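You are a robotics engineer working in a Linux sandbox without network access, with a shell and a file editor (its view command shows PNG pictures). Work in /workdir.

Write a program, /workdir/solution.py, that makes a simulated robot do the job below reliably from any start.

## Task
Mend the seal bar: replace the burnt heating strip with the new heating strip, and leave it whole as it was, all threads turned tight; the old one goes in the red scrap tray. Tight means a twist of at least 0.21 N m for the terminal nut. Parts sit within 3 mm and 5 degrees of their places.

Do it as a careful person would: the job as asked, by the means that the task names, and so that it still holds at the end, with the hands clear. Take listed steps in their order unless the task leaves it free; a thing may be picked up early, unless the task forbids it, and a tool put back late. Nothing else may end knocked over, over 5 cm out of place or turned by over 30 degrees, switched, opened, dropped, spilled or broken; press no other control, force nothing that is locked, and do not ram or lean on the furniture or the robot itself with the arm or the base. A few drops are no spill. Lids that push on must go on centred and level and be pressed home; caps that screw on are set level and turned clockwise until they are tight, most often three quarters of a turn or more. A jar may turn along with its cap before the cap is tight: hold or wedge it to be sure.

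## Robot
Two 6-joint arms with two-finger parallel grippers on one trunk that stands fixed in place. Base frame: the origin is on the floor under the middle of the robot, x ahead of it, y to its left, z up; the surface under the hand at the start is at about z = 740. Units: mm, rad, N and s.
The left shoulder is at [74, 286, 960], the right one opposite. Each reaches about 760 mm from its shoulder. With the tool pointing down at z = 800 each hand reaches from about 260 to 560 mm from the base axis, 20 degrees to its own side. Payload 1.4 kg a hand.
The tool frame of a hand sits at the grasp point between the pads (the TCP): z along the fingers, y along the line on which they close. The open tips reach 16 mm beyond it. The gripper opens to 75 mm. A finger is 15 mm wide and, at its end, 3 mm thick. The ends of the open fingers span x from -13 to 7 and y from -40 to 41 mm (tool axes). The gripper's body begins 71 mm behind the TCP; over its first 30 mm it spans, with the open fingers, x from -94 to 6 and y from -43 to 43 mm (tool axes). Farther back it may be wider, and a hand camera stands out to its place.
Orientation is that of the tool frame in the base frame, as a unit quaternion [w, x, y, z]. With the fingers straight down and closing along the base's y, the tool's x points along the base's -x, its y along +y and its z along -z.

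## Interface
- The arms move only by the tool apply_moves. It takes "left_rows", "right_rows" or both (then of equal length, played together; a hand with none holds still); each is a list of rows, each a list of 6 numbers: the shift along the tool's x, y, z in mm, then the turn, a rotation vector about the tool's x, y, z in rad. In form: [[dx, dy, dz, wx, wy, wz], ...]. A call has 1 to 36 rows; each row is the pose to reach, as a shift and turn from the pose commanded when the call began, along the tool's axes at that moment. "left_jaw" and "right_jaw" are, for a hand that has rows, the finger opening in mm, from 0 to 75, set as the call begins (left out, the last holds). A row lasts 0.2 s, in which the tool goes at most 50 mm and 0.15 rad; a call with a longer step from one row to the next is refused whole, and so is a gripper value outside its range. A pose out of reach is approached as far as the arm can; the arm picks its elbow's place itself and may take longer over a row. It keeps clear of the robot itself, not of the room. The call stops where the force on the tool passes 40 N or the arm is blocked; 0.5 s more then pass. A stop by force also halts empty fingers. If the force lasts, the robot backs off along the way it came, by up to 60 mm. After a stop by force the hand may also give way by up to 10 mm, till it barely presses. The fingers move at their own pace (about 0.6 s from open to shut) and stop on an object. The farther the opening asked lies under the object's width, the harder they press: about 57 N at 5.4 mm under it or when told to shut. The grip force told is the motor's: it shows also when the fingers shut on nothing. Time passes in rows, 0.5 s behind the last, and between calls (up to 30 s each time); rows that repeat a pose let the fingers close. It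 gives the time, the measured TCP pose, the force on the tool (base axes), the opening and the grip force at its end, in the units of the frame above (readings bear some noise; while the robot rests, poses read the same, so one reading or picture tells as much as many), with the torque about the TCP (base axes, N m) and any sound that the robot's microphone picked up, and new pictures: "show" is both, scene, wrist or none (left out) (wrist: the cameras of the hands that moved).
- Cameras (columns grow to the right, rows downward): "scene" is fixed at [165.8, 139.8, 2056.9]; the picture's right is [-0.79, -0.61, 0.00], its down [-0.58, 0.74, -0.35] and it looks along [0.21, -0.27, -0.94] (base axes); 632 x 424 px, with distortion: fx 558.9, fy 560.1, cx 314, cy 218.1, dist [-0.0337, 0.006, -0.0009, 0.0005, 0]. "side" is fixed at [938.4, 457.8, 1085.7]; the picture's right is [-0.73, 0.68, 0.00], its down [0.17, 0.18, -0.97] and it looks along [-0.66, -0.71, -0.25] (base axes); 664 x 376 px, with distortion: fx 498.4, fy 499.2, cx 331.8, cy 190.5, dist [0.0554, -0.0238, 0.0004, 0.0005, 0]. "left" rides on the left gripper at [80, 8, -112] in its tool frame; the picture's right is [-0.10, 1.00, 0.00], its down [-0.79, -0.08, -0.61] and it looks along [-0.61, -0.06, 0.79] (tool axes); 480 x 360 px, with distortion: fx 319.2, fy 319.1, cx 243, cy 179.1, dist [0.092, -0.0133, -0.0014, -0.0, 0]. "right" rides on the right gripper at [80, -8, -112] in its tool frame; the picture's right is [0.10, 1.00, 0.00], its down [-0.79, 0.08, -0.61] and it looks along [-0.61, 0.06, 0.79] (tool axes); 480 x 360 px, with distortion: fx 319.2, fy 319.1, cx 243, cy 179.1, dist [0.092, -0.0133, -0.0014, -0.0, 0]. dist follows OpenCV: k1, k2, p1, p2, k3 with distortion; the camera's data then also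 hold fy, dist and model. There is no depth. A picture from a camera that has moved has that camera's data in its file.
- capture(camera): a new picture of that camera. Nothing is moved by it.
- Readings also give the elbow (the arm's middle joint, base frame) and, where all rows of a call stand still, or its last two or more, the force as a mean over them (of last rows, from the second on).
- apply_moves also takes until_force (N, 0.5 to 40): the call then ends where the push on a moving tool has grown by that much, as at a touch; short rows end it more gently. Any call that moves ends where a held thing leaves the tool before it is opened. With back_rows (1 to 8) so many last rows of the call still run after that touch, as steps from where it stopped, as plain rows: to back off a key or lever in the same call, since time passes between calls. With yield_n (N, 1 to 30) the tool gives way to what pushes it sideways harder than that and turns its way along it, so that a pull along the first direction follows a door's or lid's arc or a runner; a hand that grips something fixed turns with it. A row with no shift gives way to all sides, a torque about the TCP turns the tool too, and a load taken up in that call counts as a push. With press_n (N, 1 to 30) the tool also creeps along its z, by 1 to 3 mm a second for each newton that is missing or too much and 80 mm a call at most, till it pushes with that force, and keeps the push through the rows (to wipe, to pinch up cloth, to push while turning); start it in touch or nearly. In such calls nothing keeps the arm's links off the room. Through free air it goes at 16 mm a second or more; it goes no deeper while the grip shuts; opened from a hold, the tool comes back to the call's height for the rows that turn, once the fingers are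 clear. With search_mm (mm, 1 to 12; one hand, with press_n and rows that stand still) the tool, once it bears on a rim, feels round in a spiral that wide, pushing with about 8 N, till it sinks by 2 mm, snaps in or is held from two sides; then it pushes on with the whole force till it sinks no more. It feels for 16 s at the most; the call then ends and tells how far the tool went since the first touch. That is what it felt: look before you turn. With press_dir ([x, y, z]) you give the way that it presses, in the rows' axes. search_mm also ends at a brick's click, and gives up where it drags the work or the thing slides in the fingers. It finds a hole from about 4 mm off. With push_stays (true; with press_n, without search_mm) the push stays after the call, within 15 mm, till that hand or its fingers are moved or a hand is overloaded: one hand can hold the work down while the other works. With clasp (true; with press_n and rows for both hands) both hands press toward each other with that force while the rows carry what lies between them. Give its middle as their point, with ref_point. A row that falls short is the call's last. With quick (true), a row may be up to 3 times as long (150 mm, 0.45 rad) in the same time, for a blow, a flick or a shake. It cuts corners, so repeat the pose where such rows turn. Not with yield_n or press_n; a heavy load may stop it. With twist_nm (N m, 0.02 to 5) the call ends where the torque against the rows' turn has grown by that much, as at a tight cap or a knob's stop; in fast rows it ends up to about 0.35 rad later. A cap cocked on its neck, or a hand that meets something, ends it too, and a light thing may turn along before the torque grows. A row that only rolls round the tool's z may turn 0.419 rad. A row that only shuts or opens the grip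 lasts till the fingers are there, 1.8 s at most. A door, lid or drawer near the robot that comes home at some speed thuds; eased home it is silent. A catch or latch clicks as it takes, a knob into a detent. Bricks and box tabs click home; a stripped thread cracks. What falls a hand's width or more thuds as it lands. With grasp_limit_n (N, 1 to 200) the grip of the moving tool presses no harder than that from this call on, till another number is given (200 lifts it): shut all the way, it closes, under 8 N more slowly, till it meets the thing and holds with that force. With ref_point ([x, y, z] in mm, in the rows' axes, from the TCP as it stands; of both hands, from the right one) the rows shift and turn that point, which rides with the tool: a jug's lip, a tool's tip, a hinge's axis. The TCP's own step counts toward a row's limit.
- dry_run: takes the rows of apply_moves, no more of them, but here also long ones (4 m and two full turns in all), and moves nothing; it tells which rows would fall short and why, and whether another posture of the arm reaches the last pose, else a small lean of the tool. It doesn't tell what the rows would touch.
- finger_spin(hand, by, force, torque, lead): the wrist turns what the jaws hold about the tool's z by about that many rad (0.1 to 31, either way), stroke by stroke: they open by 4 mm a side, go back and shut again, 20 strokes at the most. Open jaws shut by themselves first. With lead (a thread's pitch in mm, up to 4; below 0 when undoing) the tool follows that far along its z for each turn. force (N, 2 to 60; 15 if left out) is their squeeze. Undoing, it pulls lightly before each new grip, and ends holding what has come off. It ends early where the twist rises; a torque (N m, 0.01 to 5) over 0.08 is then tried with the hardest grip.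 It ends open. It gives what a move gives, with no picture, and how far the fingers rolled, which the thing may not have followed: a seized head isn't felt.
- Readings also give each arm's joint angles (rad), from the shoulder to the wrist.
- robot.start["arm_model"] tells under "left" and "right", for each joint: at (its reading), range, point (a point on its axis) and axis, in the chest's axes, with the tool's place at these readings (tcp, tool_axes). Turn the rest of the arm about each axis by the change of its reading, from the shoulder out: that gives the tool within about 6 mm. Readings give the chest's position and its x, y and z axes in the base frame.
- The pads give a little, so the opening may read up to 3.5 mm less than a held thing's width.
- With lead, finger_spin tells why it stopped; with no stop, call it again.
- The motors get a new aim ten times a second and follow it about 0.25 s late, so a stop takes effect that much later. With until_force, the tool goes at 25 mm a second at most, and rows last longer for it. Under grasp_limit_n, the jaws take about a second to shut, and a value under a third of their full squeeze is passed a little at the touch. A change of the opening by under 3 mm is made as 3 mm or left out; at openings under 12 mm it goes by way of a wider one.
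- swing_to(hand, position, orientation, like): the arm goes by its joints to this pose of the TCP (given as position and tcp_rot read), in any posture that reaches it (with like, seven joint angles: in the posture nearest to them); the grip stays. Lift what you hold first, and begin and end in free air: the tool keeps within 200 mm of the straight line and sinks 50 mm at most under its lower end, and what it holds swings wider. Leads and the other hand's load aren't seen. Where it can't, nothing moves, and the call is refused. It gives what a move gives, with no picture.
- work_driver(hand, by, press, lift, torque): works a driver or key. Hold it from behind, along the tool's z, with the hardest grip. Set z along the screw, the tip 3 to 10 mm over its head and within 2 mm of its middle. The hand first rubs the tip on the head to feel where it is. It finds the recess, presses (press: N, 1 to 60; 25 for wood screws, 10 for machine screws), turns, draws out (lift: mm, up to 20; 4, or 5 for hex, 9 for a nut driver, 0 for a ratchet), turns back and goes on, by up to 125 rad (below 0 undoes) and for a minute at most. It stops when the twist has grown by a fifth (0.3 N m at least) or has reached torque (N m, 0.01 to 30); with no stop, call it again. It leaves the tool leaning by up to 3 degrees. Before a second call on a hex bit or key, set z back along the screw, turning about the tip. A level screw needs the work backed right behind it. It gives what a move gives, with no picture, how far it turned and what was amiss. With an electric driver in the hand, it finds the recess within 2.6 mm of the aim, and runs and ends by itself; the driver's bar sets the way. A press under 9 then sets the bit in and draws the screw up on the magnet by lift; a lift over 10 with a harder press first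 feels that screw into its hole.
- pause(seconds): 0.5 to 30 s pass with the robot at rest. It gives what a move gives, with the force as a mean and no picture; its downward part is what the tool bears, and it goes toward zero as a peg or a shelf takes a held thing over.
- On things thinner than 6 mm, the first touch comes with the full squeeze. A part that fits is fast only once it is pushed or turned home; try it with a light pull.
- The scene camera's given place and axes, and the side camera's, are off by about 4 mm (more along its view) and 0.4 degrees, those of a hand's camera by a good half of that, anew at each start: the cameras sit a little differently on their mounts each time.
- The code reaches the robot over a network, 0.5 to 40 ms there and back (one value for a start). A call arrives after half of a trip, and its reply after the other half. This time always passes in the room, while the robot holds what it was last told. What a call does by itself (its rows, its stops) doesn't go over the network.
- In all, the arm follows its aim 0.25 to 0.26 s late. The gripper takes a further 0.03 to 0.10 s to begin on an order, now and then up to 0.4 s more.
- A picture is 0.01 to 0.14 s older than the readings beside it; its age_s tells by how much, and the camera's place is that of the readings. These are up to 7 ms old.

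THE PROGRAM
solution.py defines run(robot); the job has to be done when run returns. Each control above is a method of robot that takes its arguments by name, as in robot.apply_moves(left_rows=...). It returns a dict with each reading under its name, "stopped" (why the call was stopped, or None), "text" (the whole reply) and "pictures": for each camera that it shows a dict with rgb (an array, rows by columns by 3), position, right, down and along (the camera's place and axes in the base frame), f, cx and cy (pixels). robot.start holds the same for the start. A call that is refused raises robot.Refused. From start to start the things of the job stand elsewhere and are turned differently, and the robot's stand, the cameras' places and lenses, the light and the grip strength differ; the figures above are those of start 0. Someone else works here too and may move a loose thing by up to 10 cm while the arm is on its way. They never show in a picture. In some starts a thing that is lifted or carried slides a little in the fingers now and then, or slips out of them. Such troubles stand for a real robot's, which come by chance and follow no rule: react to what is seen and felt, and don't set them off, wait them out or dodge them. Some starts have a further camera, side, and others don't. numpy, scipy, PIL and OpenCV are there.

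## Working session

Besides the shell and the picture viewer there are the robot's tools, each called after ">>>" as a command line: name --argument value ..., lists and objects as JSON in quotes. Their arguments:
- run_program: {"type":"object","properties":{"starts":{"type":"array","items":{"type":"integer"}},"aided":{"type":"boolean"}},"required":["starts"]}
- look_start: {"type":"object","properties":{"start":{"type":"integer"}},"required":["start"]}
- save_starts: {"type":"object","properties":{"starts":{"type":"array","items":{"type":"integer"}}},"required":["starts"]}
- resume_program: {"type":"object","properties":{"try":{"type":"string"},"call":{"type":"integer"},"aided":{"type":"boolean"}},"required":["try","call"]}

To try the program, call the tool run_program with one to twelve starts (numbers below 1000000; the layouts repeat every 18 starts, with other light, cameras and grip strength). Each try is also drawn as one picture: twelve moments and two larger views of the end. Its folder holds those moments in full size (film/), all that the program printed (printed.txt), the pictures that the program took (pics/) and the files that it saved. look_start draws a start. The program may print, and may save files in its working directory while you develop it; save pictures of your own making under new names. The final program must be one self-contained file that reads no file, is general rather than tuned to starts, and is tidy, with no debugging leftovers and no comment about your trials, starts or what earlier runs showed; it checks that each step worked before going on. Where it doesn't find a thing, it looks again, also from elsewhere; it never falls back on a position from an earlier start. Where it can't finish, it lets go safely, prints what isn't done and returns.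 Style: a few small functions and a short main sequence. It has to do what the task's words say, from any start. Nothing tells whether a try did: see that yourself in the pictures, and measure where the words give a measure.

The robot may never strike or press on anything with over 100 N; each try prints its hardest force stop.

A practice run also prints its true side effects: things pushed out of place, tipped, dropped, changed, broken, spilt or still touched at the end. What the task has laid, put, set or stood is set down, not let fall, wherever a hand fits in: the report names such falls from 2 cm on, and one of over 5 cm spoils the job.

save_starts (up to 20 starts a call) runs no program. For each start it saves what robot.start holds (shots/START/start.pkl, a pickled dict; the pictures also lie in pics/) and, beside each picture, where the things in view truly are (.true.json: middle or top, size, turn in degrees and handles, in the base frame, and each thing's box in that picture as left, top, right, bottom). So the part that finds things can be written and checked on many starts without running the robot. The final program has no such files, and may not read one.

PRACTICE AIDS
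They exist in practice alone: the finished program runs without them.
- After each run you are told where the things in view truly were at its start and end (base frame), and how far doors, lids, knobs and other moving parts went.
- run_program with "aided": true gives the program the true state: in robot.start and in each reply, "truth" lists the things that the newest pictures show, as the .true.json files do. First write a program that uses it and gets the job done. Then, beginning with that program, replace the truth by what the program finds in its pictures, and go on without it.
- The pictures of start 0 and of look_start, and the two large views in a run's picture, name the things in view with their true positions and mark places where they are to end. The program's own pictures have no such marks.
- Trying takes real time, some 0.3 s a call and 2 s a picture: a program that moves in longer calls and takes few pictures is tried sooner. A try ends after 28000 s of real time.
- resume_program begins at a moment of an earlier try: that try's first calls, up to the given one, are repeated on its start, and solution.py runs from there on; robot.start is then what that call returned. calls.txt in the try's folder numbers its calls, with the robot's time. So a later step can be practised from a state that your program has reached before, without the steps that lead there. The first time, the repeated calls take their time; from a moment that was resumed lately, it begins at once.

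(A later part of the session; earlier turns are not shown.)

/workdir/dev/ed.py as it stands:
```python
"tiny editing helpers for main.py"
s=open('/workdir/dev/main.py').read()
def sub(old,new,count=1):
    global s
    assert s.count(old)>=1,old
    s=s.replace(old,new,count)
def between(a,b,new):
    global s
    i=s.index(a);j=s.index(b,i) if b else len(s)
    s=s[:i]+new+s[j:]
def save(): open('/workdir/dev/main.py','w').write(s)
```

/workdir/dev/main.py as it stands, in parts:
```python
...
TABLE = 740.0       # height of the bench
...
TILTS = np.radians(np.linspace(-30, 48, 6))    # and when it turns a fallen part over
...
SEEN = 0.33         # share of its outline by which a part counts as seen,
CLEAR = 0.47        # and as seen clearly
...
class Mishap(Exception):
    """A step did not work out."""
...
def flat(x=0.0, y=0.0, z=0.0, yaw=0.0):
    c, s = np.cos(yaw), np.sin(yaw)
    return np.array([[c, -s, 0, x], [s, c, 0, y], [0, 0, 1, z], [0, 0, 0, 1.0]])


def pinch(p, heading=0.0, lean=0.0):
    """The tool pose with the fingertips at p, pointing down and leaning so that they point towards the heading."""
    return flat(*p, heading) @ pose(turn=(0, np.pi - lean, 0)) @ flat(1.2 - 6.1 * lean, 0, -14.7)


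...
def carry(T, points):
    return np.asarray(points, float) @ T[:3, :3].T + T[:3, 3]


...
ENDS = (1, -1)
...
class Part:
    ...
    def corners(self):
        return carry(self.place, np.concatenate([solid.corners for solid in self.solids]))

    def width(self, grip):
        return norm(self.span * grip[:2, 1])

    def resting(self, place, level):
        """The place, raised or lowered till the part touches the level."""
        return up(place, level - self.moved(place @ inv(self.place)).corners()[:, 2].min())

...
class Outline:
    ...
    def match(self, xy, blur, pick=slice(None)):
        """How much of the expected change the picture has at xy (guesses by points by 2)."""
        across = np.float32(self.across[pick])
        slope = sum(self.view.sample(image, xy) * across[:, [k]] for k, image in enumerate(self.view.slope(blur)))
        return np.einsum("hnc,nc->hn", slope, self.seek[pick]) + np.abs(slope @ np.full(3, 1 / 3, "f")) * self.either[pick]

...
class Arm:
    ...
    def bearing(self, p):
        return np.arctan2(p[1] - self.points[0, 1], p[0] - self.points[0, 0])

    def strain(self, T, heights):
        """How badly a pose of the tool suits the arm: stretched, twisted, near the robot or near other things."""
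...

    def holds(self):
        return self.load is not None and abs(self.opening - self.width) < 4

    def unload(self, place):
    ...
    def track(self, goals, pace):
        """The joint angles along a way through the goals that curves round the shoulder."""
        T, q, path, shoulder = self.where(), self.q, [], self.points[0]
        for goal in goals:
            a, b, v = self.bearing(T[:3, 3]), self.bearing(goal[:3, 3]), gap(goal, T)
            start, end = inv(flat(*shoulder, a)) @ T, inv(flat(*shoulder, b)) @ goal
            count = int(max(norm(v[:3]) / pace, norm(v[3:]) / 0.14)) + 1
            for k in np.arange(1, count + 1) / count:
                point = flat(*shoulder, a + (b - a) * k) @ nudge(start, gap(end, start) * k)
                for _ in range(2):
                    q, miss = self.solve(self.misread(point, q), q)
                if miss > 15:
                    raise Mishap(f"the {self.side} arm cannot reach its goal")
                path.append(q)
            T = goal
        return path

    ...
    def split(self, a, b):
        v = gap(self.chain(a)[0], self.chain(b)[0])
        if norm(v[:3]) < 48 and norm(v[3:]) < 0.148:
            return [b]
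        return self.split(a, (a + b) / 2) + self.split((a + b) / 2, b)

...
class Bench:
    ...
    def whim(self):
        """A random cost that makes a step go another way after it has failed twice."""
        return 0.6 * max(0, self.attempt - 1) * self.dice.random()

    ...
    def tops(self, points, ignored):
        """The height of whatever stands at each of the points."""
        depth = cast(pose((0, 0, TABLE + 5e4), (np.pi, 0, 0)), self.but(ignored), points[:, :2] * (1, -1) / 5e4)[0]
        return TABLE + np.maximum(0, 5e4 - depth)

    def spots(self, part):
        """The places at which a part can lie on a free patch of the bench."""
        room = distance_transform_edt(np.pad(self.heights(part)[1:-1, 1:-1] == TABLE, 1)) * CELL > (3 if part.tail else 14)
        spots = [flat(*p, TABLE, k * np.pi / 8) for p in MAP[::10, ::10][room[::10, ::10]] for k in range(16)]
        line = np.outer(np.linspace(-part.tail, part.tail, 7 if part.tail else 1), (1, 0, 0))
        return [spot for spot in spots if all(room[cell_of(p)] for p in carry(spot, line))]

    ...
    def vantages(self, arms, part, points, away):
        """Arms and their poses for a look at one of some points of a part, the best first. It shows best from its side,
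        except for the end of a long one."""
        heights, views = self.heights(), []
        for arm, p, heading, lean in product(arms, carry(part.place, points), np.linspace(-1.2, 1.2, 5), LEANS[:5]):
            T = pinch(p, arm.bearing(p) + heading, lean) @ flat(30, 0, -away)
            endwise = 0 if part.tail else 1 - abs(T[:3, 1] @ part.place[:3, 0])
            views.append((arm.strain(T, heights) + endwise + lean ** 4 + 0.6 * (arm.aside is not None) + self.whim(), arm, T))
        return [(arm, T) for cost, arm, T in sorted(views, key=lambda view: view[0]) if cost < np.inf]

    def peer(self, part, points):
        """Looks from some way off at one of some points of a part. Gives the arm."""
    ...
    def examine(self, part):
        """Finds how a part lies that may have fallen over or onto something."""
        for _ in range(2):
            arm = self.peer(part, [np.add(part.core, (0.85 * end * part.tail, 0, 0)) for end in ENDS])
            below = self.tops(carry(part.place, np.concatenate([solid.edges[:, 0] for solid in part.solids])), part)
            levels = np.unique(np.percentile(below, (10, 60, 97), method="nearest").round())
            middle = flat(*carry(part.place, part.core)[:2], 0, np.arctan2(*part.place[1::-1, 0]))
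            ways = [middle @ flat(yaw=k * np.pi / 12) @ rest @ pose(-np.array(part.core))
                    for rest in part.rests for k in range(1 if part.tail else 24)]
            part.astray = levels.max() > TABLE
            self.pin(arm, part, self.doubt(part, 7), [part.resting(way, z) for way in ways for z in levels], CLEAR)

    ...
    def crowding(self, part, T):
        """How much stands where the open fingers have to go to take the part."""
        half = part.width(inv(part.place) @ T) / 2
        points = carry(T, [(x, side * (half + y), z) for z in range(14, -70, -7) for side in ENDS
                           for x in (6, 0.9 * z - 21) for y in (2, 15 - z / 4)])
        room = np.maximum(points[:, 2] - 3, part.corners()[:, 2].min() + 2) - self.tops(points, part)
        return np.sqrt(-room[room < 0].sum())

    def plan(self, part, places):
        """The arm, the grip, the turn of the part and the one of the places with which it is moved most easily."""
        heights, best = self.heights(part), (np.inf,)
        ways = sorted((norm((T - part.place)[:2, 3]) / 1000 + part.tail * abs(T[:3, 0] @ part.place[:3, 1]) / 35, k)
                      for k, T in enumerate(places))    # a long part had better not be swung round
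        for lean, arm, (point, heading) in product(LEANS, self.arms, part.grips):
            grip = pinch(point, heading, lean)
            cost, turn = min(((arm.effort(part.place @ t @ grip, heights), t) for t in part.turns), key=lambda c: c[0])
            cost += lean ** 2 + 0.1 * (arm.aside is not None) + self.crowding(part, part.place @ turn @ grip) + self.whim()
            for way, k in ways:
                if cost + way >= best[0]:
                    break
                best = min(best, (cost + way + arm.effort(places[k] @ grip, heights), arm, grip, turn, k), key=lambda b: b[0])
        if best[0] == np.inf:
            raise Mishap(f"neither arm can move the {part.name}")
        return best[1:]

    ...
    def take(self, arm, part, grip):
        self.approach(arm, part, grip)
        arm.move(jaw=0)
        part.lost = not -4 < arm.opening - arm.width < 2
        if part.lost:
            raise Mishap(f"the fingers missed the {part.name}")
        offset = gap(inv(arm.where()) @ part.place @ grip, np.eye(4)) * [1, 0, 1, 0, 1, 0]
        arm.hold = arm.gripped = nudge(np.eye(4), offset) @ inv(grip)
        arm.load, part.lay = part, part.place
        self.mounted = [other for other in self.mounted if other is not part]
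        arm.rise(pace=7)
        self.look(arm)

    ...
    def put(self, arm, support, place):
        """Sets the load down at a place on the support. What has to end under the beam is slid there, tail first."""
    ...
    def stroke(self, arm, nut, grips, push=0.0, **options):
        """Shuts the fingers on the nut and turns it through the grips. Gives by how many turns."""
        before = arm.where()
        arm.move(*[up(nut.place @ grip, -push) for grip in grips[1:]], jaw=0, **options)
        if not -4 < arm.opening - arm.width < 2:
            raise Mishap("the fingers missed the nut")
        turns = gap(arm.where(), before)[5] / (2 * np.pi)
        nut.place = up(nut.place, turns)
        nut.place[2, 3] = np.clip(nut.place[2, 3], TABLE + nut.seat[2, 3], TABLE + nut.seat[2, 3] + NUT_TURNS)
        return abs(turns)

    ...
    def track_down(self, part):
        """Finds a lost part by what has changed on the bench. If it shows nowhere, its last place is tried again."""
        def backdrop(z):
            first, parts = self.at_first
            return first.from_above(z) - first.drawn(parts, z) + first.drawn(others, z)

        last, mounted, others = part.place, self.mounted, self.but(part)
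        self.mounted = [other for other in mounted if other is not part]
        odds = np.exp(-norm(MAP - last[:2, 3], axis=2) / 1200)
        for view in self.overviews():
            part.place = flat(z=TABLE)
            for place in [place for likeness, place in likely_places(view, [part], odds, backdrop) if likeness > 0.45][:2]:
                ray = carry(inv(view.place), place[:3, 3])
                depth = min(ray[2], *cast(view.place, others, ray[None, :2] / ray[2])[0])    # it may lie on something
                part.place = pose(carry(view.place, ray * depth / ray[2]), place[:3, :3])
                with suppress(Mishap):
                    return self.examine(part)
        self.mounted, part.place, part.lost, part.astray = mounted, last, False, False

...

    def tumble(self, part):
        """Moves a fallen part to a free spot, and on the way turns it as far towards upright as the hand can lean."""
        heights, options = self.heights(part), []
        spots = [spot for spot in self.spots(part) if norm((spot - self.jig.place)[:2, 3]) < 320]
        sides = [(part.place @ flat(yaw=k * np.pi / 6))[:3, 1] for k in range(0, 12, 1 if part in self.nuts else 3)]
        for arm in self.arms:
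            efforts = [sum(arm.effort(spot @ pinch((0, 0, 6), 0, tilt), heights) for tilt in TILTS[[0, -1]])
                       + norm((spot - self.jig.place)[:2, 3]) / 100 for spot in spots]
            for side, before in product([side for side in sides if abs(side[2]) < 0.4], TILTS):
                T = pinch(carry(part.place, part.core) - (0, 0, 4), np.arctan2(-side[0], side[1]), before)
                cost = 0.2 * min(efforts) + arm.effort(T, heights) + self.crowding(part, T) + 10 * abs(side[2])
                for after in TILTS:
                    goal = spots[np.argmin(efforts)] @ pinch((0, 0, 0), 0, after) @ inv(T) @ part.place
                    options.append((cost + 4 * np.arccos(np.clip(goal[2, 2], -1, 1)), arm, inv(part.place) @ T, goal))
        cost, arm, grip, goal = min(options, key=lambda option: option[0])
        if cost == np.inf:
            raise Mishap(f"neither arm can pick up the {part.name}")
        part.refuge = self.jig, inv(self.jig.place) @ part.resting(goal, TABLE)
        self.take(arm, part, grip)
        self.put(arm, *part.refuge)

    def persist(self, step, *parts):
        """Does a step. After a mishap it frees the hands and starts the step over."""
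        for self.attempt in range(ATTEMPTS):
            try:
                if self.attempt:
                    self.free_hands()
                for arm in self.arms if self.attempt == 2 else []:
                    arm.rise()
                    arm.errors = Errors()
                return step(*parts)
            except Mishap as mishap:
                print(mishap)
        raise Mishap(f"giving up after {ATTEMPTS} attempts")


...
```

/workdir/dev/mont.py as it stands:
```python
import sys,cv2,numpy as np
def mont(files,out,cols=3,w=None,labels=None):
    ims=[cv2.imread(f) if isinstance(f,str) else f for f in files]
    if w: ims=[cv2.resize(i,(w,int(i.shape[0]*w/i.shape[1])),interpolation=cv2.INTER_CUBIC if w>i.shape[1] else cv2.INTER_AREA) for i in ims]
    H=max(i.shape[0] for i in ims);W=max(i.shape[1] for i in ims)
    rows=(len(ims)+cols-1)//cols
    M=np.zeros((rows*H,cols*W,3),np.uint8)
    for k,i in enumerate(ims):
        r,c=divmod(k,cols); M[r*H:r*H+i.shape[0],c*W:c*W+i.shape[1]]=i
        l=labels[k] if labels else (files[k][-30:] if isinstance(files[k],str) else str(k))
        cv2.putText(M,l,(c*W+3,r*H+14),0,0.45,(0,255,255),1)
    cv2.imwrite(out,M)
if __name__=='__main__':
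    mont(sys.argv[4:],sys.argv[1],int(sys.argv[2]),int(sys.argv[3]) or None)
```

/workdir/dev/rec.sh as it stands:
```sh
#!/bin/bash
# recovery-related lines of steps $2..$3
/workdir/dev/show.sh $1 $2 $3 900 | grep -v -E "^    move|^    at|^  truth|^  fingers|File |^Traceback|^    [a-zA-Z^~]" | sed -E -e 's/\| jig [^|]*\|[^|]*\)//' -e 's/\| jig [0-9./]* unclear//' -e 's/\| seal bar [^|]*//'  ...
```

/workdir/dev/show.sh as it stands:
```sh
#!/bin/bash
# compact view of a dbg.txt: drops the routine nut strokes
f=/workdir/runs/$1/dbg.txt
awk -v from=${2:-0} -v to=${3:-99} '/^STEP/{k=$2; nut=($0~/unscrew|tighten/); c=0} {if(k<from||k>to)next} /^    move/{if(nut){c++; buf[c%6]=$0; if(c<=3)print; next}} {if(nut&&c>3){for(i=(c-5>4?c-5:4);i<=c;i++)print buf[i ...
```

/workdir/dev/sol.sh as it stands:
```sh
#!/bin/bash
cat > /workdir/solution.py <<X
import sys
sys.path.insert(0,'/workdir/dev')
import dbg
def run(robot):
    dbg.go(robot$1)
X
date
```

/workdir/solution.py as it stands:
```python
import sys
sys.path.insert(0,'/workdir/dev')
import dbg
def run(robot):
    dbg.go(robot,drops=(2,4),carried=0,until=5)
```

```bash
cd /workdir; grep -h DROP runs/041_*/dbg.txt | sed -E -e 's/\.0([],)])/\1/g' -e "s/'[a-z -]{9}', //g" -e 's/ +/ /g' -e 's/, /,/g' -e 's/DROP terminal nut//'; for r in 3 12; do echo == $r; dev/rec.sh 041_start$r 2 2 230 | head -48; done
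```

```text
  at [ 546.5 -103. 836.7] -> [([533,-108,807],118,96),([327,-318,802],-135,0)]
  at [ 320.4 -324.3 839.3] -> [([362,-391,748],173,0),([327,-318,808],172,0)]
  at [551.9 43.6 839.4] -> [([474,60,754],73,90),([327,-177,802],-135,0)]
  at [ 329. -180. 843.] -> [([297,-336,748],-59,0),([327,-177,808],174,0)]
  at [ 406. -199.6 833.9] -> [([406,123,802],-90,0),([406,-193,808],-138,0)]
  at [402. 116.9 843.2] -> [([406,123,808],-134,0),([420,-273,748],-168,0),([266,-635,748],90,0)]
  at [610.3 -34.6 840.1] -> [([502,-40,748],112,0),([398,-246,802],-135,0)]
  at [ 388.1 -255.5 837.2] -> [([639,-269,748],74,0),([398,-246,808],174,0)]
  at [ 512. -197.2 827.6] -> [([506,123,802],-90,0),([424,-162,748],158,180)]
  at [515.4 120. 828.7] -> [([175,-39,54],-77,180),([467,202,748],-48,0),([366,-635,748],90,0)]
  at [486.3 -24.6 828.1] -> [([431,-7,750],-105,171),([256,-247,802],-135,0),([-155,-460,748],45,0)]
  at [ 262.5 -249. 836.4] -> [([472,143,748],96,0),([224,-216,754],73,90)]
  at [473.3 -92.7 833.6] -> [([430,-72,751],121,38),([256,-317,802],-135,0)]
  at [346.9 -43.3 825.7] -> [([356,273,802],-90,0),([357,-43,808],-142,0)]
  at [345.6 272.7 826.6] -> [([665,-152,14],-51,90),([370,-128,748],-149,0)]
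== 3
STEP 2 lay it aside n=52 t=0
 plan 5.1s right lean 30 grip [-5.6 0. 20.2] to [510. -10. 740.] 22
 look 54 | terminal 0.78 0.5 0.7 -1.3 -0.0°
 look 56 | terminal 0.74 0.2 0.1 -0.0 0.0°
 DROP terminal nut at [473.3 -92.7 833.6] -> [([430,-72,751],121,38),([256,-317,802],-135,0)]
 MISHAP 63 dropped take
 plan 7.4s right lean 30 grip [-5.6 0. 20.2] to [510. -10. 740.] 22
 MISHAP 66 the terminal nut is not seen at its place pin<look<approach
 look 66 | terminal 0.10
 changes 69 terminal nut 0.74 [426. -70.] -15 | 0.48 [ 486. -100.] -15 | 0.36 [399. 23.] 11
 MISHAP 74 the terminal nut is not seen at its place pin<examine<track_down
 pin 74 95s | terminal 0.44 [416.9 -64.8 754. ] yaw -30 [ 87 -50 0] astray {(0,0,1): 0.36,(-0.6,0,0.8): 0.4,(-1,0,0): 0.44,(-0,0,-1): 0.39} [([430,-72,751],121,38),([256,-317,802],-135,0)]
 MISHAP 76 the terminal nut is not seen at its place pin<examine<track_down
 pin 76 67s | terminal 0.25 [ 478. -100.9 819. ] yaw 120 [-50 87 0] astray {(0,0,1): 0.2,(-0.6,0,0.8): 0.25,(-1,0,0): 0.28,(-0,0,-1): 0.24} [([430,-72,751],121,38),([256,-317,802],-135,0)]
 changes 79 terminal nut 0.74 [426. -70.] -15 | 0.47 [ 486. -100.] -15 | 0.36 [ 246. -334.] -6
 pin 83 54s | terminal 0.56 -1.6 -0.3 0.2 -0.7° pitch -36.8 [420.1 -74.5 744.2] yaw 45 [47 44 77] astray {(0,0,1): 0.38,(-0.6,0,0.8): 0.63,(-1,0,0): 0.49,(-0,0,-1): 0.41} [([430,-72,751],121,38),([256,-317,802],-135,0)]
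 pin 85 71s | terminal 0.55 0.7 -0.7 -0.4 1.3° pitch -34.7 [421.5 -74.9 743.7] yaw 46 [41 45 80] astray {(0,0,1): 0.42,(-0.6,0,0.8): 0.55,(-1,0,0): 0.48,(-0,0,-1): 0.41} [([430,-72,751],121,38),([256,-317,802],-135,0)]
 tumble right lean 17 -> 48 to [ 269.9 -429. 740.7] yaw -90 [ 1 -11 99]
 look 87 | terminal 0.55 -0.1 0.6 0.1 0.9° pitch -36.6
 look 89 | terminal 0.43 0.4 -0.3 0.3 -0.1° pitch -36.9
 look 93 | load 0.44/0.53(-1.8 -0.3 -0.3|-0.0 0.1 0)
 look 96 | load 0.24/0.40(-1.4 -0.1 -4.7|0.0 4.0 -0)
 !! 98 stopped in row 7 (right hand): the force on the tool passed its limit at 50 N (the readings are from after the stop) []
 MISHAP 98 stopped in row 7 (right hand): the force on the tool passed its limit at 50 N (the readings are from after the stop); the commanded pose is now the measured one move<put<tumble
 look 102 | load 0.00/0.00(0.0 -0.0 0.0|0.0 0.0 -0)
 !! 103 stopped in row 3 (right hand): the force on the tool passed its limit at 54 N (the readings are from after the stop) []
 MISHAP 103 stopped in row 3 (right hand): the force on the tool passed its limit at 54 N (the readings are from after the stop); the commanded pose is now the measured one move<goto<put
 look 107 | load 0.00/0.00(0.0 -0.0 0.0|0.0 0.0 -0)
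 !! 109 stopped in row 5 (right hand): the force on the tool passed its limit at 49 N (the readings are from after the stop) []
 MISHAP 109 stopped in row 5 (right hand): the force on the tool passed its limit at 49 N (the readings are from after the stop); the commanded pose is now the measured one move<put<free_hands
 look 113 | load 0.00/0.00(0.0 -0.0 0.0|0.0 0.0 -0)
 !! 114 stopped in row 3 (right hand): the force on the tool passed its limit at 48 N (the readings are from after the stop) []
 MISHAP 114 stopped in row 3 (right hand): the force on the tool passed its limit at 48 N (the readings are from after the stop); the commanded pose is now the measured one move<goto<put
 MISHAP 114 giving up after 6 attempts persist
main.Mishap: giving up after 6 attempts

== 12
STEP 2 lay it aside n=52 t=0
 plan 0.4s right lean 12 grip [-3. 0. 20.9] to [ 510. -280. 740.] -0
 look 54 | terminal 0.80 0.4 0.4 -1.6 0.0°
 look 56 | terminal 0.88 0.5 0.1 -0.4 0.0°
 DROP terminal nut at [ 512. -197.2 827.6] -> [([506,123,802],-90,0),([424,-162,748],158,180)]
 MISHAP 63 dropped take
 plan 0.9s right lean 12 grip [-3. 0. 20.9] to [ 510. -280. 740.] -0
 MISHAP 66 the terminal nut is not seen at its place pin<look<approach
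 look 66 | terminal 0.10
 changes 69 terminal nut 0.79 [ 432. -163.] 11 | 0.52 [ 522. -211.] 11
 pin 74 90s | terminal 0.75 -0.3 -1.9 -1.1 -0.3° pitch -2.8 [ 431.7 -164.9 755. ] yaw -109 [ 0 5 -100] astray {(0,0,1): 0.64,(-0.6,0,0.8): 0.61,(-1,0,0): 0.51,(-0,0,-1): 0.76} [([506,123,802],-90,0),([424,-162,748],158,180)]
 pin 76 54s | terminal 0.83 0.8 0.1 -0.2 0.1° pitch 0.2 [ 432.4 -164.3 755.8] yaw 146 [ 0 1 -100] astray {(0,0,1): 0.68,(-0.6,0,0.8): 0.72,(-1,0,0): 0.69,(-0,0,-1): 0.83} [([506,123,802],-90,0),([424,-162,748],158,180)]
 tumble right lean 1 -> 48 to [ 477.2 -273.3 761.2] yaw 72 [ 28 -67 -69]
 look 78 | terminal 0.81 -0.1 -0.1 -0.6 -0.4° pitch -0.6
 look 80 | terminal 0.74 1.1 0.0 -0.5 -0.4° pitch 0.5
 !! 83 stopped in row 10 (right hand): the held thing left the tool []
 MISHAP 83 stopped in row 10 (right hand): the held thing left the tool; the commanded pose is now the measured one move<rise<take
 changes 87 terminal nut 0.70 [ 438. -187.] 11 | 0.47 [ 522. -211.] -15
 pin 92 22s | terminal 0.71 -3.2 -4.5 0.0 -17.1° pitch -57.3 [ 436.9 -201.8 754. ] yaw 84 [ 10 100 0] {(0,0,1): 0.4,(-0.6,0,0.8): 0.56,(-1,0,0): 0.73,(-0,0,-1): 0.37} [([506,123,802],-90,0),([428,-183,754],177,90),([366,-635,748],
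 pin 95 24s | terminal 0.73 -3.6 1.4 0.0 -15.7° pitch -57.3 [ 436. -200.3 754. ] yaw 84 [11 99 0] {(0,0,1): 0.39,(-0.6,0,0.8): 0.59,(-1,0,0): 0.73,(-0,0,-1): 0.32} [([506,123,802],-90,0),([428,-183,754],177,90),([366,-635,748],90,
 tumble left lean 48 -> -30 to [420. 171.1 741.5] yaw 90 [ 0 21 98]
 look 98 | terminal 0.66 -2.1 -0.6 0.0 3.0° pitch -57.3
 look 100 | terminal 0.63 -0.6 0.7 0.0 -2.1° pitch -57.3
 look 104 | load 0.66(0.9 -0.4 -0.4|0.0 0.1 -0)
 look 107 | load 0.71(1.0 -0.4 -0.2|-0.0 -0.0 -0.1)
 pin 114 47s | terminal 0.62 11.9 -14.5 0.0 -0.3° [431.9 158.8 756. ] yaw 120 [ 0 0 -100] {(0,0,1): 0.57,(-0.6,0,0.8): 0.34,(-1,0,0): 0.51,(-0,0,-1): 0.62} []
 pin 117 30s | terminal 0.74 -0.6 0.4 0.0 0.3° [431.4 159.2 756. ] yaw -180 [ 0 0 -100] {(0,0,1): 0.54,(-0.6,0,0.8): 0.6,(-1,0,0): 0.47,(-0,0,-1): 0.7} []
 tumble left lean -30 -> 48 to [420. 178.6 757. ] yaw 7 [ 0 -98 -21]
 look 119 | terminal 0.76 -2.5 0.1 0.0 -0.3°
 look 121 | terminal 0.85 0.5 0.2 0.0 -1.1°
 !! 124 stopped in row 6 (left hand): the held thing left the tool []
 MISHAP 124 stopped in row 6 (left hand): the held thing left the tool; the commanded pose is now the measured one move<rise<take
 changes 128 terminal nut 0.80 [459. 134.] 11 | 0.37 [ 525. -211.] 11
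 pin 131 24s | terminal 0.74 -1.4 2.9 0.0 -0.2° [457.6 136.9 740. ] yaw 176 [ 0 0 100] {(0,0,1): 0.74,(-0.6,0,0.8): 0.46,(-1,0,0): 0.48,(-0,0,-1): 0.53} [([506,123,802],-90,0),([448,139,748],-63,0)]
 pin 134 24s | terminal 0.74 0.7 -0.6 0.0 0.2° [458.3 136.3 740. ] yaw -154 [ 0 0 100] {(0,0,1): 0.74,(-0.6,0,0.8): 0.46,(-1,0,0): 0.37,(-0,0,-1): 0.59} [([506,123,802],-90,0),([448,139,748],-63,0)]
 plan 1.6s left lean 30 grip [-5.6 0. 20.2] to [480. 200. 740.] -23
 look 138 | terminal 0.62 0.7 -1.4 0.0 -2.4°
 look 140 | terminal 0.58 0.3 -0.4 0.0 -1.7°
 look 144 | load 0.56/0.60(0.8 0.1 0.3|0.0 0.1 -0)
 look 147 | load 0.56/0.57(0.8 0.1 0.2|0.0 0.0 -0)
 look 152 | terminal 0.49 -2.0 -2.3 0.0 -0.2°
```

```bash
cd /workdir; r=runs/041_start3; python3 dev/mont.py view/a.jpg 3 520 $r/ov_074.jpg $r/ov_085.jpg $r/ov_089.jpg $r/ov_093.jpg $r/ov_096.jpg $r/ov_102.jpg; sed -n '/look 89/,/look 96/p' $r/dbg.txt | cut -c1-200
```

```text
  look 89  | jig 0.72/0.72/0.90 arm(-0.2 -0.7 0.5|0.1 -0.0 -0.2) | seal bar 0.75 0.4 0.0 -0.0 0.1° | terminal  0.43 0.4 -0.3 0.3 -0.1° pitch -36.9
    move 90 r (-0.4 0.2 -0.2|0.1 0.0 0.2) F [2.  0.7 1.9] M 0.02 jaw 45.4
    move 91 r  F [-0.1 -1.   2.4] M -0.15 jaw 29.7
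    move 92 r (3.3 2.6 -6.6|0.5 -0.9 0.2) F [ 0.3 -0.1 -3.5] M -0.03 jaw 29.4
  look 93  | jig 0.76/0.82/0.85 arm(0.1 0.0 0.0|-0.0 -0.0 0.0) | seal bar 0.74 -0.0 -0.1 0.0 0.0° | load 0.44/0.53(-1.8 -0.3 -0.3|-0.0 0.1 0.0)
  look 96  | jig 0.70/0.70/0.55 arm(-0.8 2.1 -1.2|0.1 0.2 0.0) | seal bar 0.50 0.1 0.0 0.0 0.0° | load 0.24/0.40(-1.4 -0.1 -4.7|0.0 4.0 -0.0)
```

View /workdir/view/a.jpg

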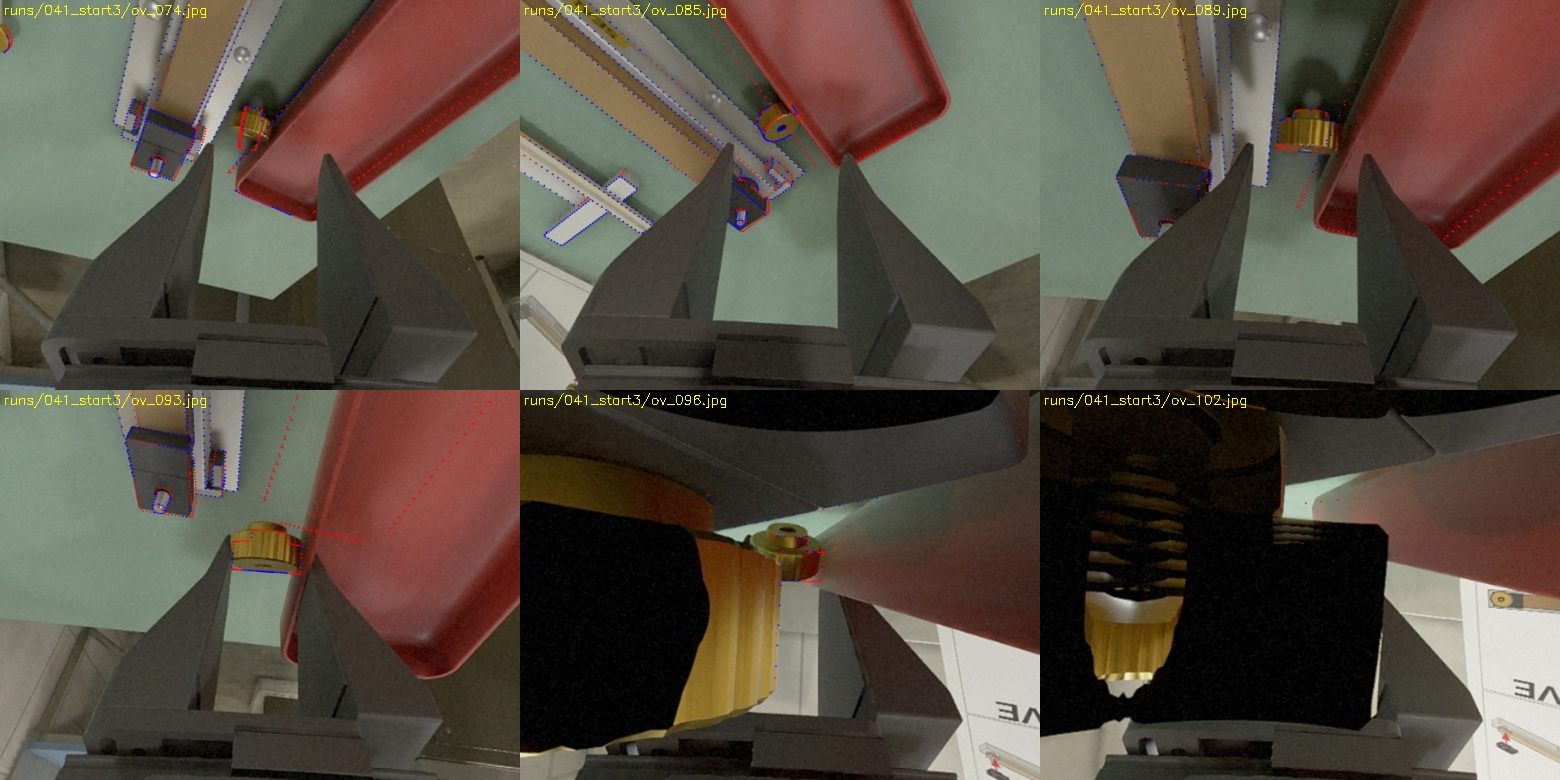

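```bash
cd /workdir; dev/rec.sh 041_start2 2 4 215 | grep -v -E "^ look|^ plan" | sed -E 's/\| terminal ([0-9.]+) [^[]*\[/\1 [/' | head -50; cat > dev/t53.py <<'E'
import re,glob,collections,numpy as np
D=collections.defaultdict(list)
for f in glob.glob('/workdir/runs/03[3-8]_*/dbg.txt')+glob.glob('/workdir/runs/041_*/dbg.txt'):
    for l in open(f):
        if l.startswith('STEP'): k=' '.join(l.split()[2:-2])
        m=re.match(r'    move \d+ \w  F .* jaw ([\d.]+)',l)
        if m and float(m[1])<36: D[k].append(float(m[1]))
        m=re.match(r'    move .* jaw ([\d.]+)',l)
        if m and float(m[1])<36 and ('unscrew' in k or 'tighten' in k): D['stroke'].append(float(m[1]))
for k,v in D.items(): print(k,len(v),np.percentile(v,(0,1,10,50,90,99,100)).round(1))
E
python3 dev/t53.py
```

```text
STEP 2 lay it aside n=52 t=0
 DROP terminal nut at [486.3 -24.6 828.1] -> [([431,-7,750],-105,171),([256,-247,802],-135,0),([-155,-460,748],45,0)]
 MISHAP 67 dropped take
 MISHAP 70 the terminal nut is not seen at its place pin<look<approach
 changes 73 terminal nut 0.61 [438. -10.] 11 | 0.51 [402. 116.] 11 | 0.49 [369. 86.] 11 | 0.47 [345. 65.] 11
 pin 78 80s 0.53 [438.4 -12.4 756.2] yaw -154 [ 8 -6 -100] astray {(0,0,1): 0.49,(-0.6,0,0.8): 0.46,(-1,0,0): 0.5,(-0,0,-1): 0.53} [([431,-7,750],-105,171),([256,-247,802],-1
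 pin 81 67s 0.73 [439. -13. 752.6] yaw 86 [ 7 -5 -100] astray {(0,0,1): 0.57,(-0.6,0,0.8): 0.56,(-1,0,0): 0.51,(-0,0,-1): 0.73} [([431,-7,750],-105,171),([256,-247,802],-13
 tumble left lean 32 -> -30 to [452.6 176.1 760.4] yaw 175 [-32 -78 -54]
 pin 99 38s 0.73 [453.8 148. 756. ] yaw -110 [ 0 0 -100] {(0,0,1): 0.57,(-0.6,0,0.8): 0.61,(-1,0,0): 0.44,(-0,0,-1): 0.67} [([443,153,748],-6,180),([256,-247,802],-135,0),([-155,-460,7
 pin 101 38s 0.51 [452.2 149.2 756. ] yaw 85 [ 0 0 -100] {(0,0,1): 0.48,(-0.6,0,0.8): 0.36,(-1,0,0): 0.36,(-0,0,-1): 0.5} [([443,153,748],-6,180),([256,-247,802],-135,0),([-155,-460,748]
 tumble left lean -14 -> 48 to [446.8 162.2 759.9] yaw -113 [ 34 82 -46]
 pin 119 33s 0.57 [451.8 180.3 756. ] yaw 38 [ 0 0 -100] {(0,0,1): 0.54,(-0.6,0,0.8): 0.52,(-1,0,0): 0.42,(-0,0,-1): 0.57} [([445,183,748],167,180),([256,-247,802],-135,0),([-155,-460,748
 pin 121 22s 0.54 [454.2 182.5 756. ] yaw 24 [ 0 0 -100] {(0,0,1): 0.49,(-0.6,0,0.8): 0.37,(-1,0,0): 0.35,(-0,0,-1): 0.55} [([445,183,748],167,180),([256,-247,802],-135,0),([-155,-460,748
 tumble left lean -14 -> 48 to [446.8 162.2 759.9] yaw 157 [ 34 82 -46]
 pin 139 28s 0.79 [453.3 181. 756. ] yaw 7 [ 0 0 -100] {(0,0,1): 0.56,(-0.6,0,0.8): 0.63,(-1,0,0): 0.35,(-0,0,-1): 0.79} [([446,185,748],-2,180),([256,-247,802],-135,0),([-155,-460,748
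 pin 141 18s 0.57 [454.8 182.8 756. ] yaw 127 [ 0 0 -100] {(0,0,1): 0.5,(-0.6,0,0.8): 0.34,(-1,0,0): 0.35,(-0,0,-1): 0.55} [([446,185,748],-2,180),([256,-247,802],-135,0),([-155,-460,748]
 tumble left lean 1 -> 48 to [447.2 163.3 761.2] yaw -112 [ 28 67 -68]
 pin 159 22s 0.67 [459.5 176.5 756. ] yaw 24 [ 0 0 -100] {(0,0,1): 0.53,(-0.6,0,0.8): 0.57,(-1,0,0): 0.44,(-0,0,-1): 0.65} []
 pin 161 19s 0.56 [459.5 175.8 756. ] yaw -52 [ 0 0 -100] {(0,0,1): 0.5,(-0.6,0,0.8): 0.37,(-1,0,0): 0.47,(-0,0,-1): 0.54} []
 tumble left lean -14 -> 48 to [446.8 162.2 759.8] yaw 119 [ 34 82 -46]
 pin 180 17s 0.57 [461.1 175.9 756. ] yaw -120 [ 0 0 -100] {(0,0,1): 0.5,(-0.6,0,0.8): 0.47,(-1,0,0): 0.46,(-0,0,-1): 0.58} [([454,179,748],-125,180),([256,-247,802],-135,0),([-155,-460,
 pin 182 22s 0.71 [462.4 176.2 756. ] yaw -165 [ 0 0 -100] {(0,0,1): 0.56,(-0.6,0,0.8): 0.57,(-1,0,0): 0.46,(-0,0,-1): 0.72} [([454,179,748],-125,180),([256,-247,802],-135,0),([-155,-460
 MISHAP 182 the terminal nut lies the wrong way up retrieve
 changes 185 terminal nut 0.89 [459. 179.] 11 | 0.55 [402. 116.] 11 | 0.51 [372. 89.] 11 | 0.48 [348. 68.] 11
 pin 188 14s 0.54 [463.8 178.3 756. ] yaw -139 [ 0 0 -100] {(0,0,1): 0.51,(-0.6,0,0.8): 0.38,(-1,0,0): 0.37,(-0,0,-1): 0.54} [([454,179,748],-125,180),([256,-247,802],-135,0),([-155,-46
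 pin 190 15s 0.75 [463.4 176.2 756. ] yaw 130 [ 0 0 -100] {(0,0,1): 0.57,(-0.6,0,0.8): 0.57,(-1,0,0): 0.46,(-0,0,-1): 0.73} [([454,179,748],-125,180),([256,-247,802],-135,0),([-155,-46
 tumble left lean -14 -> 48 to [446.8 162.2 759.8] yaw -61 [ 34 82 -46]
 pin 208 17s 0.56 [452.6 178.1 756. ] yaw 118 [ 0 0 -100] {(0,0,1): 0.53,(-0.6,0,0.8): 0.53,(-1,0,0): 0.41,(-0,0,-1): 0.56} [([446,181,748],19,180),([256,-247,802],-135,0),([-155,-460,74
 pin 210 22s 0.58 [453.2 177.9 756. ] yaw 44 [ 0 0 -100] {(0,0,1): 0.48,(-0.6,0,0.8): 0.46,(-1,0,0): 0.45,(-0,0,-1): 0.58} [([446,181,748],19,180),([256,-247,802],-135,0),([-155,-460,748
 tumble left lean -14 -> 48 to [446.8 162.2 759.8] yaw 172 [ 34 82 -46]
 pin 228 14s 0.66 [460.4 177.1 756. ] yaw -9 [ 0 0 -100] {(0,0,1): 0.59,(-0.6,0,0.8): 0.56,(-1,0,0): 0.43,(-0,0,-1): 0.66} []
 pin 230 17s 0.66 [460.6 177.4 756. ] yaw -100 [ 0 0 -100] {(0,0,1): 0.53,(-0.6,0,0.8): 0.48,(-1,0,0): 0.45,(-0,0,-1): 0.67} []
 tumble left lean -14 -> 48 to [446.8 162.2 759.8] yaw 16 [ 34 82 -46]
 pin 248 14s 0.61 [442. 141.1 740. ] yaw 32 [ 0 0 100] {(0,0,1): 0.62,(-0.6,0,0.8): 0.62,(-1,0,0): 0.48,(-0,0,-1): 0.62} [([433,143,748],62,0),([256,-247,802],-135,0),([-155,-460,748],
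 pin 250 18s 0.56 [441.6 139.8 740. ] yaw -148 [ 0 0 100] {(0,0,1): 0.59,(-0.6,0,0.8): 0.48,(-1,0,0): 0.38,(-0,0,-1): 0.58} [([433,143,748],62,0),([256,-247,802],-135,0),([-155,-460,74
STEP 3 unscrew a nut n=266 t=0
 face right lean 0 19
STEP 4 lay it aside n=317 t=0
 DROP terminal nut at [ 262.5 -249. 836.4] -> [([472,143,748],96,0),([224,-216,754],73,90)]
 MISHAP 328 dropped take
 MISHAP 331 the terminal nut is not seen at its place pin<look<approach
 changes 334 terminal nut 0.68 [ 228. -217.] 11 | 0.44 [ 261. -283.] 11 | 0.43 [402. 116.] 11 | 0.42 [315. 35.] 11
 pin 339 62s 0.66 [ 236.2 -222.6 753. ] yaw 165 [-93 37 4] astray {(0,0,1): 0.28,(-0.6,0,0.8): 0.3,(-1,0,0): 0.65,(-0,0,-1): 0.28} [([472,143,748],96,0),([224,-216,754],73,
 pin 341 35s 0.65 [ 236.5 -222.8 754. ] yaw 159 [-94 35 0] {(0,0,1): 0.25,(-0.6,0,0.8): 0.27,(-1,0,0): 0.64,(-0,0,-1): 0.28} [([472,143,748],96,0),([224,-216,754],73,90),([-15
 tumble right lean -14 -> -30 to [ 333.7 -379. 752.2] yaw 113 [-37 89 27]
 MISHAP 351 the fingers missed the terminal nut take<tumble
 changes 355 terminal nut 0.69 [ 225. -226.] 11 | 0.43 [315. 35.] 11 | 0.43 [402. 116.] 11 | 0.42 [360. 77.] 11
 pin 358 46s 0.51 [ 232.5 -231.5 754.1] yaw -19 [-95 32 -2] astray {(0,0,1): 0.36,(-0.6,0,0.8): 0.5,(-1,0,0): 0.53,(-0,0,-1): 0.36} [([472,143,748],96,0),([219,-227,754],69,
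 pin 360 43s 0.58 [ 232.2 -231.6 753.9] yaw 5 [-95 32 0] astray {(0,0,1): 0.36,(-0.6,0,0.8): 0.45,(-1,0,0): 0.58,(-0,0,-1): 0.32} [([472,143,748],96,0),([219,-227,754],69,90
 tumble right lean -14 -> -30 to [ 333.7 -379. 752.2] yaw 112 [-37 89 26]
stroke 2135 [25.8 26.  26.2 26.6 26.9 27.  27.1]
lay it aside 101 [26.1 26.1 26.2 26.6 26.9 35.8 35.8]
take off a clamp 80 [ 0.   0.  25.2 25.3 25.5 25.7 25.9]
take off the cover 32 [ 2.   7.7 20.7 20.9 21.2 23.8 24.6]
scrap the burnt strip 33 [ 0.   0.8  4.6 13.  13.  13.1 13.1]
fit the new strip 25 [12.9 12.9 12.9 13.  13.1 13.1 13.1]
put the cover back 32 [20.7 20.7 20.7 20.9 21.  21.2 21.3]
put a clamp back 42 [25.1 25.1 25.2 25.3 25.5 25.5 25.5]
put a nut back 43 [ 0.  11.  26.2 26.6 26.9 27.  27. ]
```

```bash
cd /workdir/dev; cat > /tmp/e1.py <<'E'
import sys; sys.path.insert(0,'/workdir/dev')
from ed import *
sub('''    def holds(self):
        return self.load is not None and abs(self.opening - self.width) < 4
''','''    def pinches(self):
        """Whether the fingers are shut on something of the width that they were after."""
        return -3.5 < self.opening - self.width < 0.7

    def holds(self):
        return self.load is not None and abs(self.opening - self.width) < 4
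''')
sub('part.lost = not -4 < arm.opening - arm.width < 2','part.lost = not arm.pinches()')
sub('if not -4 < arm.opening - arm.width < 2:','if not arm.pinches():')
between('''        """How much stands where the open''','    def plan(','''        """How much stands where the fingers have to go to take the part, or between them."""
        half = part.width(inv(part.place) @ T) / 2
        points = carry(T, [(x, side * y, z) for z in range(14, -70, -7) for x in (6, 0.9 * z - 21)
                           for y in np.linspace(half - 6, half + 15 - z / 4, 5) for side in ENDS])
        room = np.maximum(points[:, 2] - 3, part.corners()[:, 2].min() + 2) - self.tops(points, part)
        return np.sqrt(-0.5 * room[room < 0].sum())

''')
sub('''            endwise = 0 if part.tail else 1 - abs(T[:3, 1] @ part.place[:3, 0])
            views.append((arm.strain(T, heights) + endwise + lean ** 4 + 0.6''','''            askance = lean ** 4 if part.tail else 1 - abs(T[:3, 1] @ part.place[:3, 0]) + abs(lean - 0.5)
            views.append((arm.strain(T, heights) + askance + 0.6''')
sub('''        for _ in range(2):
            arm = self.peer(''','''        for least in SEEN, CLEAR:
            arm = self.peer(''')
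sub('flat(yaw=k * np.pi / 12) @ rest','flat(yaw=k * np.pi / 6) @ rest')
sub('range(1 if part.tail else 24)]','range(1 if part.tail else 12)]')
sub('for z in levels], CLEAR)','for z in levels], least)')
between('    def tumble(','    def persist(','''    def clearing(self, arm, part, heights):
        """A free spot near the jig at which the hand can lean both ways."""
        def cost(spot):
            efforts = [min(20, arm.effort(spot @ pinch((0, 0, 6), 0, tilt), heights)) for tilt in TILTS[[0, -1]]]
            return sum(efforts) + norm((spot - self.jig.place)[:2, 3]) / 200

        ahead = [spot for spot in self.spots(part) if (flat(yaw=-arm.bearing(spot[:3, 3])) @ spot)[0, 0] > 0.8]
        return min((spot for spot in ahead if norm((spot - self.jig.place)[:2, 3]) < 350), key=cost, default=self.jig.place)

    def tumble(self, part):
        """Moves a fallen part to a free spot, and on the way turns it as far towards upright as the hand can lean."""
        heights, options = self.heights(part), []
        sides = [(part.place @ flat(yaw=k * np.pi / 6))[:3, 1] for k in range(0, 12, 1 if part in self.nuts else 3)]
        for arm in self.arms:
            spot = self.clearing(arm, part, heights)
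            efforts = [arm.effort(spot @ pinch((0, 0, 6), 0, tilt), heights) for tilt in TILTS]
            for side, before in product([side for side in sides if abs(side[2]) < 0.7], TILTS):
                T = pinch(carry(part.place, part.core) - (0, 0, 4), np.arctan2(-side[0], side[1]), before)
                cost = arm.effort(T, heights) + self.crowding(part, T) + 10 * abs(side[2]) + self.whim()
                for after, effort in zip(TILTS, efforts):
                    goal = spot @ pinch((0, 0, 0), 0, after) @ inv(T) @ part.place
                    tilt = np.arccos(np.clip(goal[2, 2], -1, 1))
                    falls_back = tilt > np.radians(105)
                    options.append((cost + effort + 4 * tilt + 4 * falls_back, arm, inv(part.place) @ T, goal))
        cost, arm, grip, goal = min(options, key=lambda option: option[0])
        if cost == np.inf:
            raise Mishap(f"neither arm can pick up the {part.name}")
        part.refuge = self.jig, inv(self.jig.place) @ part.resting(goal, TABLE)
        self.take(arm, part, grip)
        self.put(arm, *part.refuge)

''')
sub('if likeness > 0.45][:2]','if likeness > 0.5][:2]')
save()
E
python3 /tmp/e1.py; cd ..; r=runs/041_start2; sed -n '/pin 341/,/changes 355/p' $r/dbg.txt | cut -c1-200 | tail -9; python3 dev/mont.py view/a.jpg 3 520 $r/ov_341.jpg $(ls $r/ov_34[6-9].jpg | tail -2)
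```

```text
  fingers 0.90 (0.4 -0.0 -0.6|-0.0 0.0 0.0)
  look 345  | jig 0.82/0.78 arm(7.2 3.7 1.5|1.8 -1.7 -5.0) | seal bar 0.80 0.0 -0.4 0.0 0.1°
  look 347  | jig 0.79/0.86 arm(0.8 -3.8 0.6|1.0 -0.2 0.6) | seal bar 0.70 -0.3 -0.5 0.0 -0.2° | terminal  0.56 1.4 2.1 0.0 0.3° pitch -57.3
  look 349  | jig 0.60/0.63/0.76 arm(-0.4 -1.0 -1.3|0.1 -0.1 -0.3) | seal bar 0.75 -0.4 0.0 0.0 0.0° | terminal  0.62 0.7 0.3 0.0 1.9° pitch -57.3
    move 350 r (-5.4 -5.5 2.6|-2.0 1.2 0.0) F [-2.1 -1.3  2.3] M -0.08 jaw 45.4
    move 351 r  F [-1.9 -4.8  5.3] M -0.21 jaw 35.8
  MISHAP 351 the fingers missed the terminal nut take<tumble<retrieve<transfer<park
    move 352 r  F [-1.7 -3.5  5. ] M -0.03 jaw 45.8
  changes 355 terminal nut 0.69 [ 225. -226.] 11 | 0.43 [315.  35.] 11 | 0.43 [402. 116.] 11 | 0.42 [360.  77.] 11
```

View /workdir/view/a.jpg

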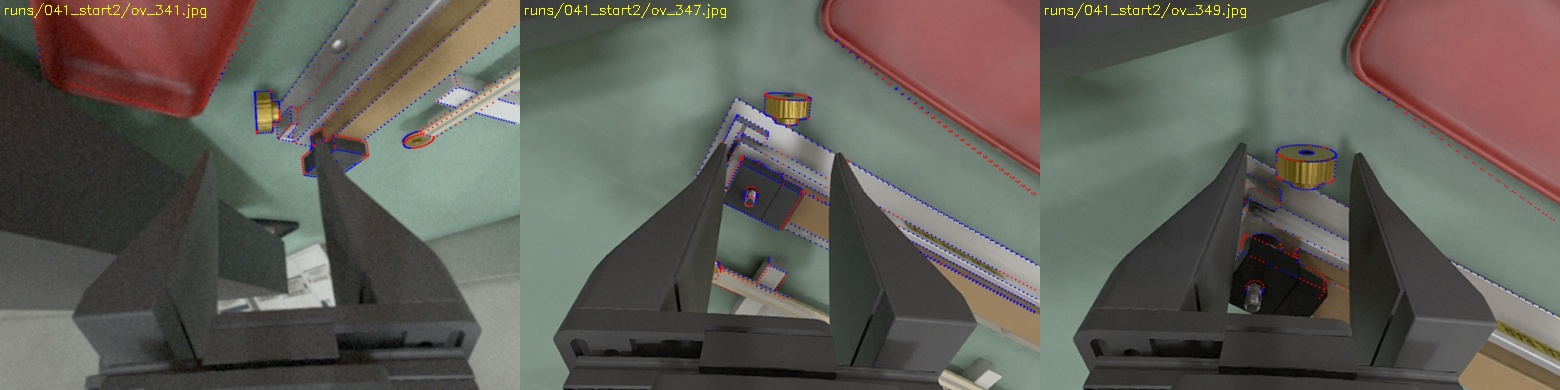

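```bash
cd /workdir/dev; ./sol.sh ",drops=(6,7,8,9,10,11,12,13,15),carried=0"
```

```text
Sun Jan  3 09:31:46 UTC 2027
```

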